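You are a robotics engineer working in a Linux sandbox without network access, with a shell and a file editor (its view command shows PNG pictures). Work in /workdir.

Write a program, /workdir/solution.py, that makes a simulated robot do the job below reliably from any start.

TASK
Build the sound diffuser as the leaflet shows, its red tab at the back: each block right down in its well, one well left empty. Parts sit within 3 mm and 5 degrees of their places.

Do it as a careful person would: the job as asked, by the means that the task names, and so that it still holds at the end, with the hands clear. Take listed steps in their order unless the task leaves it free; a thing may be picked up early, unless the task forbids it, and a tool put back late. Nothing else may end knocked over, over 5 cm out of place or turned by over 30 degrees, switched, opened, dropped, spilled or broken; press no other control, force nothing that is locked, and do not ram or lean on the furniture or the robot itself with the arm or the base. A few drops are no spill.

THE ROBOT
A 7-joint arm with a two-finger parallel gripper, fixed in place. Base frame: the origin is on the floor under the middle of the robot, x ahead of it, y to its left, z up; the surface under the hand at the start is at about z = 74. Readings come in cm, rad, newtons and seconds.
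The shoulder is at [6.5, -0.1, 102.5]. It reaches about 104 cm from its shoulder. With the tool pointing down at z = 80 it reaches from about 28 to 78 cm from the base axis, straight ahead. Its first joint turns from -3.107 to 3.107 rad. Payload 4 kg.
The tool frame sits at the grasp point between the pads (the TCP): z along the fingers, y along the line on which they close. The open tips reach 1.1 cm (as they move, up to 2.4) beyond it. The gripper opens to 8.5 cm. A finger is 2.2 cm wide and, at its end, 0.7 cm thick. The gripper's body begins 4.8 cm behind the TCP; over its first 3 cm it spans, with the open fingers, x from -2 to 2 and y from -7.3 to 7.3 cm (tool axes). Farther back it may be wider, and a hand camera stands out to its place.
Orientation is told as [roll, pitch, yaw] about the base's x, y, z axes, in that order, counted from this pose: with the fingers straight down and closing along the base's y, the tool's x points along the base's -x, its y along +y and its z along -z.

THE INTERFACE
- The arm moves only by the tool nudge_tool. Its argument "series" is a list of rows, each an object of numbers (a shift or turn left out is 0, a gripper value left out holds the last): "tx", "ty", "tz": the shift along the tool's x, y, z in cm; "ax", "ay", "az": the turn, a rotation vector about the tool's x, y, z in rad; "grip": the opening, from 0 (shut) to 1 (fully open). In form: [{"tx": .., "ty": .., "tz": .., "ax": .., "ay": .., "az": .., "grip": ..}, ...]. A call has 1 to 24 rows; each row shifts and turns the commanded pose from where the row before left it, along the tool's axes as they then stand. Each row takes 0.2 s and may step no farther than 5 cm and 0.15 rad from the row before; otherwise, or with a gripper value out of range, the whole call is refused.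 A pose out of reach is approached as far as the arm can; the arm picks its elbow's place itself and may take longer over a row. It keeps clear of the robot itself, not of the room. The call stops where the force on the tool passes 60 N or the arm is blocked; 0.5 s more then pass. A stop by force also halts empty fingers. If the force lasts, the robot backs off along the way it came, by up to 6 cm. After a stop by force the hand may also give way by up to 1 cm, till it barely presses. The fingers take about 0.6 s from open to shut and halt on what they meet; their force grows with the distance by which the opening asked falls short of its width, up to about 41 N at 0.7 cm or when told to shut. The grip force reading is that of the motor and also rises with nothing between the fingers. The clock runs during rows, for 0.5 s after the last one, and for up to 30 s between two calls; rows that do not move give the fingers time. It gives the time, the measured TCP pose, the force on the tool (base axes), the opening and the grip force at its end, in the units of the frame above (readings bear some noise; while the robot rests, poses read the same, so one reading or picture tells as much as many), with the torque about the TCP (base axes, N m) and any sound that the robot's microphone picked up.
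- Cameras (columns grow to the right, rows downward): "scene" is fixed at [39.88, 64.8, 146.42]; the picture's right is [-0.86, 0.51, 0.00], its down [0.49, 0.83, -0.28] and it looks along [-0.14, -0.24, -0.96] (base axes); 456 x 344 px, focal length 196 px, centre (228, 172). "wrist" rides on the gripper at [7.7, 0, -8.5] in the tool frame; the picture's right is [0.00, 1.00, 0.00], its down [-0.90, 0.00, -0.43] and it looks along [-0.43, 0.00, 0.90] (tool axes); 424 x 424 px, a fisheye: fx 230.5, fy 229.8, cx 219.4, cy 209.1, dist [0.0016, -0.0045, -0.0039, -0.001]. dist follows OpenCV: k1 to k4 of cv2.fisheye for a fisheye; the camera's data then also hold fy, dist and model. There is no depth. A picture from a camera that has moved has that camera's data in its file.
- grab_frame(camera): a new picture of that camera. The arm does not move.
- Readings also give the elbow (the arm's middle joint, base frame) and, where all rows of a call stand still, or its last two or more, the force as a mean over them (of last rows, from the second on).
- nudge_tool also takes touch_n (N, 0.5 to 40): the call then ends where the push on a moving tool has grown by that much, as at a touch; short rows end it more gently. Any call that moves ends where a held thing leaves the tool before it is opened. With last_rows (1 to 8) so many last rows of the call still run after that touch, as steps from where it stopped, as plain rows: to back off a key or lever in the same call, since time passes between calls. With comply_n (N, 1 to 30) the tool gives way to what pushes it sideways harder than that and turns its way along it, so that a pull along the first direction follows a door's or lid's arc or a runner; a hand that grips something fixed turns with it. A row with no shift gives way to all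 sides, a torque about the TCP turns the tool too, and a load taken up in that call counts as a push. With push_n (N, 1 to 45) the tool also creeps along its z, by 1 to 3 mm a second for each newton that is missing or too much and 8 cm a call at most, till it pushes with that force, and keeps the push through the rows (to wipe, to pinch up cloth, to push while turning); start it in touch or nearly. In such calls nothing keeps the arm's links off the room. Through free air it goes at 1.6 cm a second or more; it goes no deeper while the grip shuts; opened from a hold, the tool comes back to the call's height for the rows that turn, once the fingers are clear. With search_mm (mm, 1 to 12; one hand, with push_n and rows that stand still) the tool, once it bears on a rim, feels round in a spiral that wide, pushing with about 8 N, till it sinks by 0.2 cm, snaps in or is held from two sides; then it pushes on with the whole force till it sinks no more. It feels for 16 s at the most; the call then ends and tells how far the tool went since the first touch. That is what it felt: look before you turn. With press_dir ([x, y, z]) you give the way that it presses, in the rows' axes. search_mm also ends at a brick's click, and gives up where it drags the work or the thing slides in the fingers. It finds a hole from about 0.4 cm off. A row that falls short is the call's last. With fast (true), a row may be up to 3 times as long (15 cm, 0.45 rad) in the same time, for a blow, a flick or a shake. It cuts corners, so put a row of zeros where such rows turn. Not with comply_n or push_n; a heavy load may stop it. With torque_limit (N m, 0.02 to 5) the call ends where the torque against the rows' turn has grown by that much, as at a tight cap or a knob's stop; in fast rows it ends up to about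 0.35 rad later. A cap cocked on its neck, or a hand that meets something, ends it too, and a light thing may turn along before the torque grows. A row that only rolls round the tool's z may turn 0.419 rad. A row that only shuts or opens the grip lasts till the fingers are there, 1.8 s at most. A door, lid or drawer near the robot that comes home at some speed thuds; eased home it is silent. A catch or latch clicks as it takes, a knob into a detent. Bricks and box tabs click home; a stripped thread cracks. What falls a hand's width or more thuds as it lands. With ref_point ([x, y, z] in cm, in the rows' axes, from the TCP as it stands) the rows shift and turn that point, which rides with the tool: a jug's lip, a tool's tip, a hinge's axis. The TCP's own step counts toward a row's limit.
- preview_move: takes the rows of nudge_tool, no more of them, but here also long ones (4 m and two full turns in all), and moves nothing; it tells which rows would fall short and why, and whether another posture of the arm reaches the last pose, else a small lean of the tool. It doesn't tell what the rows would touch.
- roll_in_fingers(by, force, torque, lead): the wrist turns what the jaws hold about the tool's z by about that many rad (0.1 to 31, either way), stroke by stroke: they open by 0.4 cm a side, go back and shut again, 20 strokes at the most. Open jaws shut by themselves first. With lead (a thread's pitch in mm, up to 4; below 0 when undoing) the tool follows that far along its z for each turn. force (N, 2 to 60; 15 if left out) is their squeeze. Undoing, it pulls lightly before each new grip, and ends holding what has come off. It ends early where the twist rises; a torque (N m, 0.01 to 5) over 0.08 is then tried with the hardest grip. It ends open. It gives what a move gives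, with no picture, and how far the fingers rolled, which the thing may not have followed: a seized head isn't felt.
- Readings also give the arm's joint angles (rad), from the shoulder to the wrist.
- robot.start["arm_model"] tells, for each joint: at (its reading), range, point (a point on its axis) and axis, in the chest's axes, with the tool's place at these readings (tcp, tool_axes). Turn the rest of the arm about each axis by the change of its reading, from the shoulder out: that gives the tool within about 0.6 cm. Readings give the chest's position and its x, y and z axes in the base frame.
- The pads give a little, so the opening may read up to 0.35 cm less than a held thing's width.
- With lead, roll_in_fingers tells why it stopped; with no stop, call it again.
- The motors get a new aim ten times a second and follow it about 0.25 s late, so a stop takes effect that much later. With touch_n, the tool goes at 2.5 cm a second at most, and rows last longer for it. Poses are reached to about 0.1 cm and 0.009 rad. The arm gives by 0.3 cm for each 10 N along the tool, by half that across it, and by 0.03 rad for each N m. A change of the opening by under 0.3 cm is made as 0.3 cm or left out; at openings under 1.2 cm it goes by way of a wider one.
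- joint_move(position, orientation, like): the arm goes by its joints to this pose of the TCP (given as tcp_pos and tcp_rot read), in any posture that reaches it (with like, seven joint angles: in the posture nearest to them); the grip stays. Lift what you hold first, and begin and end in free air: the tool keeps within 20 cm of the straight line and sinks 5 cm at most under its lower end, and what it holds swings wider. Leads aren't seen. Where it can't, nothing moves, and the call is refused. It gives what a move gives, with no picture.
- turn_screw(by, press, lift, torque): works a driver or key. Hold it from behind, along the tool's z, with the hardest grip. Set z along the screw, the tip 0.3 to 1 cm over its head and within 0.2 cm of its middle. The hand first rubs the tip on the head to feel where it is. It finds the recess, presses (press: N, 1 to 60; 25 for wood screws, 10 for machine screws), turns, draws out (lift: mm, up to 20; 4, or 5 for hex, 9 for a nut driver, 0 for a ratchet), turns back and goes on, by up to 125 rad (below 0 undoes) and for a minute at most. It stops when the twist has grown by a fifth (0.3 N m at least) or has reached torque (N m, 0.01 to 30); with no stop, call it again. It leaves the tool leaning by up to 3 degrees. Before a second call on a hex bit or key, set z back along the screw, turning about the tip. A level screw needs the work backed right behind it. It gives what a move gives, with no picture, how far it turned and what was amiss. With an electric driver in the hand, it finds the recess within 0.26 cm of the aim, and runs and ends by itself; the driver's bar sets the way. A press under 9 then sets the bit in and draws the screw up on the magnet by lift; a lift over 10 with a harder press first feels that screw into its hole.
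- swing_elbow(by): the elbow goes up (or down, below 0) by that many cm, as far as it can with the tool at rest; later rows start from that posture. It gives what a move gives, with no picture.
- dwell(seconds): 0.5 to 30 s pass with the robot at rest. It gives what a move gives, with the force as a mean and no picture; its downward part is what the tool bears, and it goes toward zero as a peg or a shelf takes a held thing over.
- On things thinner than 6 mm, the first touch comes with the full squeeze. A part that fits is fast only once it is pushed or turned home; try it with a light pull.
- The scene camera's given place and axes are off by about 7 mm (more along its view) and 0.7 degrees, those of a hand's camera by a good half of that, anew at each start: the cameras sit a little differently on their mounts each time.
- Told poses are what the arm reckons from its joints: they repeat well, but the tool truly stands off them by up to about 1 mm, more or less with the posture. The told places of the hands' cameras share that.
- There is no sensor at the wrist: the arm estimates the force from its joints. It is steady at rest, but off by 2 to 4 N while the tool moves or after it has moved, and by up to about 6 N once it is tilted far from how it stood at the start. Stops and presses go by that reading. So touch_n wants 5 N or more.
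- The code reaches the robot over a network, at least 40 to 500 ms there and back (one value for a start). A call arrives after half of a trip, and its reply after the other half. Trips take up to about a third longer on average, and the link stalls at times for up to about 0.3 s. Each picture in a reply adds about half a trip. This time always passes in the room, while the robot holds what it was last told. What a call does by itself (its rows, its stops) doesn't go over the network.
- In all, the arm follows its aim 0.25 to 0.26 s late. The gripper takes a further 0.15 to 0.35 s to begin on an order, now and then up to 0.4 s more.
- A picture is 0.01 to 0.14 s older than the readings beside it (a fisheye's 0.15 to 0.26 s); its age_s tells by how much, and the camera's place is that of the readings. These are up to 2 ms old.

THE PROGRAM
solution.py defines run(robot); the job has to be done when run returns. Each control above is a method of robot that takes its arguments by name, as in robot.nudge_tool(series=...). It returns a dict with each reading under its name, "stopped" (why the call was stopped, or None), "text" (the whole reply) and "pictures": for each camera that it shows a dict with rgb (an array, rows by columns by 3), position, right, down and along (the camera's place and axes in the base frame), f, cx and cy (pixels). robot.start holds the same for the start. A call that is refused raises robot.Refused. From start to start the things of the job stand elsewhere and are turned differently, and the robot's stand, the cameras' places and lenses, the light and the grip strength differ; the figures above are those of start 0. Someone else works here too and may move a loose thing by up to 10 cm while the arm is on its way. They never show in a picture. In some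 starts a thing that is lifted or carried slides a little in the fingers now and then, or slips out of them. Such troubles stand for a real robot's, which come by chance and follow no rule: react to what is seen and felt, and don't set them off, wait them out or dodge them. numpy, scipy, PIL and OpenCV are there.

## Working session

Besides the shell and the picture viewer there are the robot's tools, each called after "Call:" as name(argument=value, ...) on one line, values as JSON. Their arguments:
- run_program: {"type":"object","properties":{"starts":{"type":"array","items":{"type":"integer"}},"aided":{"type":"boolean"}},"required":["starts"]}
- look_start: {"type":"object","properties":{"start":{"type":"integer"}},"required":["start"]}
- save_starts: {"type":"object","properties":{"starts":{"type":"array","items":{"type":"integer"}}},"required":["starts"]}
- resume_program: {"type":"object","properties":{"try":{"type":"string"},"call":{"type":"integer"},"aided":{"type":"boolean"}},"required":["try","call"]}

Start 0 reads:
time_s: 0.0
tcp_pos: [14.2, 45.04, 107.83]
tcp_rot: [0.0, 0.0, 0.0]
contact_force: [0.0, -0.2, 0.1]
ft_torque: [0.05, -0.03, -0.01]
gripper_width: 8.53
gripper_force: 0.1
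joint angles: [1.405, 0.351, 0.024, 1.321, -0.009, 1.47, 1.761]
elbow: [8.89, 14.21, 142.0]
chest position: [0.01, 0.0, 102.51]
chest axes: [[1.0, 0.0, 0.0], [0.0, 1.0, 0.0], [0.0, 0.0, 1.0]]
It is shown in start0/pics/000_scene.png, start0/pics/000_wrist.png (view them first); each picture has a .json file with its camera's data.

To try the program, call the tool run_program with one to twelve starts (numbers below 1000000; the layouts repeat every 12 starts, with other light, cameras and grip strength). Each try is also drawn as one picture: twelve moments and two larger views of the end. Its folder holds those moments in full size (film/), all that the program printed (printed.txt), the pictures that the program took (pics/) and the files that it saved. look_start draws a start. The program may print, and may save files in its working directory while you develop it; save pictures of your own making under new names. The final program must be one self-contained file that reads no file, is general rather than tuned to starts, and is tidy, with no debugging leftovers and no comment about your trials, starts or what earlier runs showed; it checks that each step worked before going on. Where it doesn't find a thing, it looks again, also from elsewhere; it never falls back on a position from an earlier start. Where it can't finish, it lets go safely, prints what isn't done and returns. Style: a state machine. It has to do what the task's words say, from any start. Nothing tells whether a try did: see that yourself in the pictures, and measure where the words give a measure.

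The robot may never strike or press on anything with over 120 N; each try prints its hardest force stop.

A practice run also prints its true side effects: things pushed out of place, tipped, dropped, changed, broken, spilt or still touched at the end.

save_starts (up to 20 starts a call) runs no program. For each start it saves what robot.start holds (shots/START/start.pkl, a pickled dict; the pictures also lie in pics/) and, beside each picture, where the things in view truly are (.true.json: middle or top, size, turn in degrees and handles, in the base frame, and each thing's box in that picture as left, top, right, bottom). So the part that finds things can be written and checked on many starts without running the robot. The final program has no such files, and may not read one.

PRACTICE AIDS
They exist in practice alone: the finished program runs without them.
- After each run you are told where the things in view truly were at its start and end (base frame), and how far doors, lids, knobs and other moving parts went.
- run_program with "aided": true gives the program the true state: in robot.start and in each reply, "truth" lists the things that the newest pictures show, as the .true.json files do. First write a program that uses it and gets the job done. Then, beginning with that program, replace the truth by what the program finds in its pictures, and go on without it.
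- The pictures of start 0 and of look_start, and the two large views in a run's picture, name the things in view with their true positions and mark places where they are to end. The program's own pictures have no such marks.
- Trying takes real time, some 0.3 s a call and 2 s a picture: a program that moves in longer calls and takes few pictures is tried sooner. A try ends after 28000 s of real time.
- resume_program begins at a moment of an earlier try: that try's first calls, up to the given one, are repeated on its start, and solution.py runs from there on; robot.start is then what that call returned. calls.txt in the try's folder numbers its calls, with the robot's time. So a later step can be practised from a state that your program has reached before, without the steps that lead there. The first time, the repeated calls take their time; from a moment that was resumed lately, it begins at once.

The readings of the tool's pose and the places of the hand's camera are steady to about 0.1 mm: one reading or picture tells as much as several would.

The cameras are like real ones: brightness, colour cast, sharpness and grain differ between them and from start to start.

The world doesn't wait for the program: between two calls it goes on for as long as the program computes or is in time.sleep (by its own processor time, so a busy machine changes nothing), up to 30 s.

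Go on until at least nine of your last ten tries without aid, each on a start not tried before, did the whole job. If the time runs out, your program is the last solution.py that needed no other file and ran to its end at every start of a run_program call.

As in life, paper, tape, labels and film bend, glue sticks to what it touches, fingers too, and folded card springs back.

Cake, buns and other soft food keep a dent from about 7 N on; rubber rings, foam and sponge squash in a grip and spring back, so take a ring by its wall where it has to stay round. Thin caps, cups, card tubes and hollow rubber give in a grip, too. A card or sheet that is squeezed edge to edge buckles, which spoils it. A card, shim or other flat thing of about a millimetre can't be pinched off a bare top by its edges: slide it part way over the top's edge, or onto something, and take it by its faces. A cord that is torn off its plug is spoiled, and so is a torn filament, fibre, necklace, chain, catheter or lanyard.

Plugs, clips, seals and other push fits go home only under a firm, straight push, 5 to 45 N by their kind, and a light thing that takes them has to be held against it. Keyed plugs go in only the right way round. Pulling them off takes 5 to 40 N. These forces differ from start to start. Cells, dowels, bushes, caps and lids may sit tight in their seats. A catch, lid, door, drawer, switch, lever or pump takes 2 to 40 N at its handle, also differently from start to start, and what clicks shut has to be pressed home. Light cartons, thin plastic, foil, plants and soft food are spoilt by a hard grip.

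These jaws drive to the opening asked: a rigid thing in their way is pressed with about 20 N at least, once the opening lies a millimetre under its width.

```bash
cd /workdir; ls -laR . | head -50; cat start0/pics/*.json
```

```text
.:
total 16
drwxr-xr-x  4 agent agent 4096 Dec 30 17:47 .
drwxr-xr-x 22 root  root  4096 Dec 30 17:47 ..
drwxr-xr-x  2 agent agent 4096 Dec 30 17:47 pics
drwxr-xr-x  3 agent agent 4096 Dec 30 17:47 start0

./pics:
total 8
drwxr-xr-x 2 agent agent 4096 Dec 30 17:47 .
drwxr-xr-x 4 agent agent 4096 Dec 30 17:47 ..

./start0:
total 12
drwxr-xr-x 3 agent agent 4096 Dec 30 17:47 .
drwxr-xr-x 4 agent agent 4096 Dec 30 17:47 ..
drwxr-xr-x 2 agent agent 4096 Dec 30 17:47 pics

./start0/pics:
total 584
drwxr-xr-x 2 agent agent   4096 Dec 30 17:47 .
drwxr-xr-x 3 agent agent   4096 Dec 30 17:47 ..
-rw-r--r-- 1 agent agent    193 Jan  1  1970 000_scene.json
-rw-r--r-- 1 agent agent 278129 Jan  1  1970 000_scene.png
-rw-r--r-- 1 agent agent    267 Jan  1  1970 000_wrist.json
-rw-r--r-- 1 agent agent 300872 Jan  1  1970 000_wrist.png
{"position": [39.88, 64.8, 146.42], "right": [-0.8609, 0.5088, 0.0], "down": [0.4879, 0.8256, -0.2835], "along": [-0.1442, -0.244, -0.959], "f": 196.0, "cx": 228.0, "cy": 172.0, "age_s": 0.112}{"position": [6.53, 45.01, 116.31], "right": [0.0002, 1.0, 0.0003], "down": [0.9023, -0.0003, 0.431], "along": [0.431, 0.0002, -0.9023], "f": 230.5, "cx": 219.4, "cy": 209.1, "fy": 229.8, "dist": [0.0016, -0.0045, -0.0039, -0.001], "model": "fisheye", "age_s": 0.234}
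```

View /workdir/start0/pics/000_scene.png

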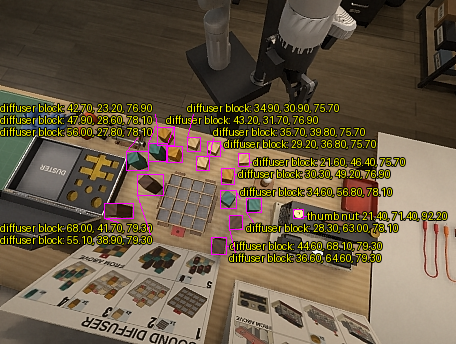

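View /workdir/start0/pics/000_wrist.png

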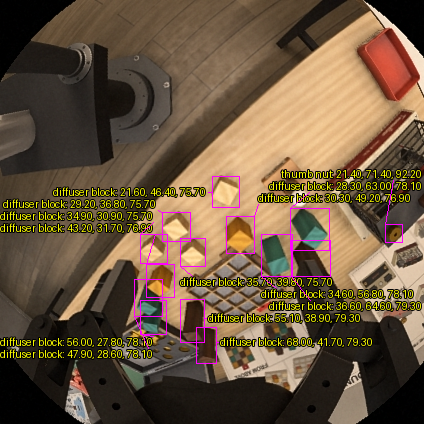

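Call:
save_starts(starts=[0,1,2,3,4,5,6,7,8,9,10,11])

```text
shots/0: start.pkl, pics/000_scene.true.json, pics/000_wrist.true.json
shots/1: start.pkl, pics/000_scene.true.json, pics/000_wrist.true.json
shots/2: start.pkl, pics/000_scene.true.json, pics/000_wrist.true.json
shots/3: start.pkl, pics/000_scene.true.json, pics/000_wrist.true.json
shots/4: start.pkl, pics/000_scene.true.json, pics/000_wrist.true.json
shots/5: start.pkl, pics/000_scene.true.json, pics/000_wrist.true.json
shots/6: start.pkl, pics/000_scene.true.json, pics/000_wrist.true.json
shots/7: start.pkl, pics/000_scene.true.json, pics/000_wrist.true.json
shots/8: start.pkl, pics/000_scene.true.json, pics/000_wrist.true.json
shots/9: start.pkl, pics/000_scene.true.json, pics/000_wrist.true.json
shots/10: start.pkl, pics/000_scene.true.json, pics/000_wrist.true.json
shots/11: start.pkl, pics/000_scene.true.json, pics/000_wrist.true.json
```

Call:
look_start(start=1)

```text
time_s: 0.0
tcp_pos: [3.2, 45.87, 103.23]
tcp_rot: [-0.002, 0.0, -0.002]
contact_force: [0.1, 0.0, 0.0]
ft_torque: [0.01, 0.02, 0.0]
gripper_width: 8.52
gripper_force: 0.0
joint angles: [1.613, 0.377, -0.024, 1.433, 0.01, 1.333, 1.503]
elbow: [5.89, 15.49, 141.61]
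chest position: [0.0, -0.02, 102.47]
chest axes: [[1.0, 0.0, 0.0], [0.0, 1.0, 0.0], [0.0, 0.0, 1.0]]
pictures: runs/002_start1/pics/000_scene.png, runs/002_start1/pics/000_wrist.png
```

```bash
cd /workdir; ls -R shots/0 runs; cat shots/0/pics/000_scene.true.json; echo; cat shots/0/pics/000_wrist.true.json; python3 -c "
import pickle
d=pickle.load(open('shots/0/start.pkl','rb'))
for k,v in d.items():
    if k!='pictures': print(k,v)
print({k:{a:(b if a!='rgb' else b.shape) for a,b in v.items()} for k,v in d['pictures'].items()})
"; nproc; free -g; python3 -V; pip list 2>/dev/null
```

```text
runs:
002_start1

runs/002_start1:
pics

runs/002_start1/pics:
000_scene.json
000_scene.png
000_wrist.json
000_wrist.png

shots/0:
pics
start.pkl

shots/0/pics:
000_scene.json
000_scene.png
000_scene.true.json
000_wrist.json
000_wrist.png
000_wrist.true.json
{"time_s": 0.0, "things": [{"name": "diffuser block", "centre": [56.0, 27.8, 78.1], "size": [3.8, 3.8, 8.2], "yaw": -98.0, "tilt": 0, "foot_top_z": [74.0, 82.2], "box": [126, 151, 148, 170]}, {"name": "diffuser block", "centre": [35.7, 39.8, 75.7], "size": [3.8, 3.8, 3.4], "yaw": 133.0, "tilt": 0, "foot_top_z": [74.0, 77.4], "box": [196, 156, 209, 170]}, {"name": "diffuser block", "centre": [68.0, 41.7, 79.3], "size": [3.8, 3.8, 10.6], "yaw": 153.0, "tilt": 0, "foot_top_z": [74.0, 84.6], "box": [104, 203, 133, 218]}, {"name": "diffuser block", "centre": [43.2, 31.7, 76.9], "size": [3.8, 3.8, 5.8], "yaw": -138.0, "tilt": 0, "foot_top_z": [74.0, 79.8], "box": [166, 146, 182, 162]}, {"name": "diffuser block", "centre": [30.3, 49.2, 76.9], "size": [3.8, 3.8, 5.8], "yaw": -41.0, "tilt": 0, "foot_top_z": [74.0, 79.8], "box": [221, 168, 234, 184]}, {"name": "diffuser block", "centre": [55.1, 38.9, 79.3], "size": [3.8, 3.8, 10.6], "yaw":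 15.0, "tilt": 0, "foot_top_z": [74.0, 84.6], "box": [137, 174, 163, 195]}, {"name": "diffuser block", "centre": [47.9, 28.6, 78.1], "size": [3.8, 3.8, 8.2], "yaw": -41.0, "tilt": 0, "foot_top_z": [74.0, 82.2], "box": [148, 143, 167, 161]}, {"name": "diffuser block", "centre": [44.6, 68.1, 79.3], "size": [3.8, 3.8, 10.6], "yaw": -41.0, "tilt": 0, "foot_top_z": [74.0, 84.6], "box": [211, 237, 226, 254]}, {"name": "diffuser block", "centre": [34.9, 30.9, 75.7], "size": [3.8, 3.8, 3.4], "yaw": -52.0, "tilt": 0, "foot_top_z": [74.0, 77.4], "box": [187, 137, 200, 151]}, {"name": "diffuser block", "centre": [34.6, 56.8, 78.1], "size": [3.8, 3.8, 8.2], "yaw": 25.0, "tilt": 0, "foot_top_z": [74.0, 82.2], "box": [220, 190, 236, 208]}, {"name": "diffuser block", "centre": [29.2, 36.8, 75.7], "size": [3.8, 3.8, 3.4], "yaw": -56.0, "tilt": 0, "foot_top_z": [74.0, 77.4], "box": [207, 141, 220, 156]}, {"name": "diffuser block", "centre": [21.6, 46.4, 75.7], "size": [3.8, 3.8, 3.4], "yaw": 64.0, "tilt": 0, "foot_top_z": [74.0, 77.4], "box": [238, 153, 249, 166]}, {"name": "diffuser block", "centre": [28.3, 63.0, 78.1], "size": [3.8, 3.8, 8.2], "yaw": 149.0, "tilt": 0, "foot_top_z": [74.0, 82.2], "box": [246, 198, 261, 212]}, {"name": "diffuser block", "centre": [42.7, 23.2, 76.9], "size": [3.8, 3.8, 5.8], "yaw": 119.0, "tilt": 0, "foot_top_z": [74.0, 79.8], "box": [157, 127, 174, 145]}, {"name": "diffuser block", "centre": [36.6, 64.6, 79.3], "size": [3.8, 3.8, 10.6], "yaw": 62.0, "tilt": 0, "foot_top_z": [74.0, 84.6], "box": [229, 215, 242, 229]}, {"name": "thumb nut", "centre": [21.4, 71.4, 92.2], "size": [2.5, 2.5, 1.4], "yaw": -45.0, "tilt": 0, "foot_top_z": [91.5, 92.9], "box": [293, 209, 303, 218]}]}
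{"time_s": 0.0, "things": [{"name": "diffuser block", "centre": [56.0, 27.8, 78.1], "size": [3.8, 3.8, 8.2], "yaw": -98.0, "tilt": 0, "foot_top_z": [74.0, 82.2], "box": [140, 300, 166, 334]}, {"name": "diffuser block", "centre": [35.7, 39.8, 75.7], "size": [3.8, 3.8, 3.4], "yaw": 133.0, "tilt": 0, "foot_top_z": [74.0, 77.4], "box": [180, 238, 205, 266]}, {"name": "diffuser block", "centre": [68.0, 41.7, 79.3], "size": [3.8, 3.8, 10.6], "yaw": 153.0, "tilt": 0, "foot_top_z": [74.0, 84.6], "box": [196, 327, 216, 363]}, {"name": "diffuser block", "centre": [43.2, 31.7, 76.9], "size": [3.8, 3.8, 5.8], "yaw": -138.0, "tilt": 0, "foot_top_z": [74.0, 79.8], "box": [146, 264, 174, 297]}, {"name": "diffuser block", "centre": [30.3, 49.2, 76.9], "size": [3.8, 3.8, 5.8], "yaw": -41.0, "tilt": 0, "foot_top_z": [74.0, 79.8], "box": [226, 216, 254, 253]}, {"name": "diffuser block", "centre": [55.1, 38.9, 79.3], "size": [3.8, 3.8, 10.6], "yaw": 15.0, "tilt": 0, "foot_top_z": [74.0, 84.6], "box": [180, 299, 204, 342]}, {"name": "diffuser block", "centre": [47.9, 28.6, 78.1], "size": [3.8, 3.8, 8.2], "yaw": -41.0, "tilt": 0, "foot_top_z": [74.0, 82.2], "box": [134, 279, 162, 316]}, {"name": "diffuser block", "centre": [44.6, 68.1, 79.3], "size": [3.8, 3.8, 10.6], "yaw": -41.0, "tilt": 0, "foot_top_z": [74.0, 84.6]}, {"name": "diffuser block", "centre": [34.9, 30.9, 75.7], "size": [3.8, 3.8, 3.4], "yaw": -52.0, "tilt": 0, "foot_top_z": [74.0, 77.4], "box": [140, 234, 167, 263]}, {"name": "diffuser block", "centre": [34.6, 56.8, 78.1], "size": [3.8, 3.8, 8.2], "yaw": 25.0, "tilt": 0, "foot_top_z": [74.0, 82.2], "box": [261, 234, 292, 276]}, {"name": "diffuser block", "centre": [29.2, 36.8, 75.7], "size": [3.8, 3.8, 3.4], "yaw": -56.0, "tilt": 0, "foot_top_z": [74.0, 77.4], "box": [162, 212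, 190, 241]}, {"name": "diffuser block", "centre": [21.6, 46.4, 75.7], "size": [3.8, 3.8, 3.4], "yaw": 64.0, "tilt": 0, "foot_top_z": [74.0, 77.4], "box": [212, 176, 239, 207]}, {"name": "diffuser block", "centre": [28.3, 63.0, 78.1], "size": [3.8, 3.8, 8.2], "yaw": 149.0, "tilt": 0, "foot_top_z": [74.0, 82.2], "box": [290, 208, 329, 250]}, {"name": "diffuser block", "centre": [42.7, 23.2, 76.9], "size": [3.8, 3.8, 5.8], "yaw": 119.0, "tilt": 0, "foot_top_z": [74.0, 79.8]}, {"name": "diffuser block", "centre": [36.6, 64.6, 79.3], "size": [3.8, 3.8, 10.6], "yaw": 62.0, "tilt": 0, "foot_top_z": [74.0, 84.6], "box": [291, 240, 330, 276]}, {"name": "thumb nut", "centre": [21.4, 71.4, 92.2], "size": [2.5, 2.5, 1.4], "yaw": -45.0, "tilt": 0, "foot_top_z": [91.5, 92.9], "box": [385, 224, 402, 242]}]}stopped None
text time_s: 0.0
tcp_pos: [14.2, 45.04, 107.83]
tcp_rot: [0.0, 0.0, 0.0]
contact_force: [0.0, -0.2, 0.1]
ft_torque: [0.05, -0.03, -0.01]
gripper_width: 8.53
gripper_force: 0.1
joint angles: [1.405, 0.351, 0.024, 1.321, -0.009, 1.47, 1.761]
elbow: [8.89, 14.21, 142.0]
chest position: [0.01, 0.0, 102.51]
chest axes: [[1.0, 0.0, 0.0], [0.0, 1.0, 0.0], [0.0, 0.0, 1.0]]
time_s 0.0
tcp_pos [14.2, 45.04, 107.83]
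tcp_rot [0.0, 0.0, 0.0]
contact_force [0.0, -0.2, 0.1]
ft_torque [0.05, -0.03, -0.01]
gripper_width 8.53
gripper_force 0.1
joint angles [1.405, 0.351, 0.024, 1.321, -0.009, 1.47, 1.761]
elbow [8.89, 14.21, 142.0]
chest position [0.01, 0.0, 102.51]
chest axes [[1.0, 0.0, 0.0], [0.0, 1.0, 0.0], [0.0, 0.0, 1.0]]
arm_model {'at': [1.40464, 0.35133, 0.02531, 1.32121, -0.00855, 1.46922, 1.76156], 'range': [[-3.05433, 3.05433], [-2.19911, 2.19911], [-3.05433, 3.05433], [0.03491, 2.53073], [-3.05433, 3.05433], [-2.04204, 2.04204], [-3.05433, 3.05433]], 'point': [[6.0, 0.0, -12.84], [6.53, -0.09, 0.0], [8.36, 6.95, 19.75], [8.93, 14.21, 39.5], [12.24, 34.69, 37.38], [14.22, 45.04, 36.3], [14.2, 45.04, 19.56]], 'axis': [[0.0, 0.0, 1.0], [-0.9862, 0.1655, 0.0], [-0.057, -0.3395, -0.9389], [-0.982, 0.1887, -0.0087], [-0.1886, -0.9768, 0.1015], [-0.9819, 0.1896, -0.0002], [-0.0001, 0.0002, 1.0]], 'slides': [False, False, False, False, False, False, False], 'tcp': [14.2, 45.04, 5.35], 'tool_axes': [[-1.0, 0.0001, -0.0001], [0.0001, 1.0, -0.0002], [0.0001, -0.0002, -1.0]]}
{'scene': {'position': array([ 39.88,  64.8 , 146.42]), 'right': array([-0.8609,  0.5088,  0.    ]), 'down': array([ 0.4879,  0.8256, -0.2835]), 'along': array([-0.1442, -0.244 , -0.959 ]), 'f': 196.0, 'cx': 228.0, 'cy': 172.0, 'age_s': 0.112, 'rgb': (344, 456, 3)}, 'wrist': {'position': array([  6.53,  45.01, 116.31]), 'right': array([2.e-04, 1.e+00, 3.e-04]), 'down': array([ 9.023e-01, -3.000e-04,  4.310e-01]), 'along': array([ 4.310e-01,  2.000e-04, -9.023e-01]), 'f': 230.5, 'cx': 219.4, 'cy': 209.1, 'fy': 229.8, 'dist': array([ 0.0016, -0.0045, -0.0039, -0.001 ]), 'model': 'fisheye', 'age_s': 0.234, 'rgb': (424, 424, 3)}}
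2
               total        used        free      shared  buff/cache   available
Mem:               3           0           3           0           0           3
Swap:              0           0           0
Python 3.13.15
```

View /workdir/runs/002_start1/pics/000_scene.png

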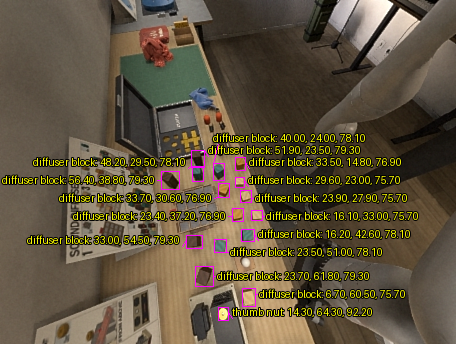

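```bash
cd /workdir; mkdir -p v; python3 -c "
from PIL import Image
im=Image.open('shots/0/pics/000_scene.png'); im.resize((456*3,344*3),Image.LANCZOS).save('v/a.png')
W=Image.new('RGB',(456*4,344*3))
for i in range(12): W.paste(Image.open(f'shots/{i}/pics/000_scene.png'),((i%4)*456,(i//4)*344))
W.save('v/b.png')
W=Image.new('RGB',(424*4,424*3))
for i in range(12): W.paste(Image.open(f'shots/{i}/pics/000_wrist.png'),((i%4)*424,(i//4)*424))
W.save('v/c.png')
"; python3 -c "import cv2,scipy,numpy;print(cv2.__version__,scipy.__version__,numpy.__version__)"; python3 -c "import torch"; python3 -c "import sklearn"; python3 -c "import matplotlib"; which gcc g++ cc
```

```text
4.12.0 1.16.1 2.3.5Traceback (most recent call last):
  File "<string>", line 1, in <module>
    import torch
ModuleNotFoundError: No module named 'torch'
Traceback (most recent call last):
  File "<string>", line 1, in <module>
    import sklearn
ModuleNotFoundError: No module named 'sklearn'
Traceback (most recent call last):
  File "<string>", line 1, in <module>
    import matplotlib
ModuleNotFoundError: No module named 'matplotlib'
which: no gcc in (/usr/local/sbin:/usr/local/bin:/usr/sbin:/usr/bin:/sbin:/bin)
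which: no g++ in (/usr/local/sbin:/usr/local/bin:/usr/sbin:/usr/bin:/sbin:/bin)
which: no cc in (/usr/local/sbin:/usr/local/bin:/usr/sbin:/usr/bin:/sbin:/bin)
```

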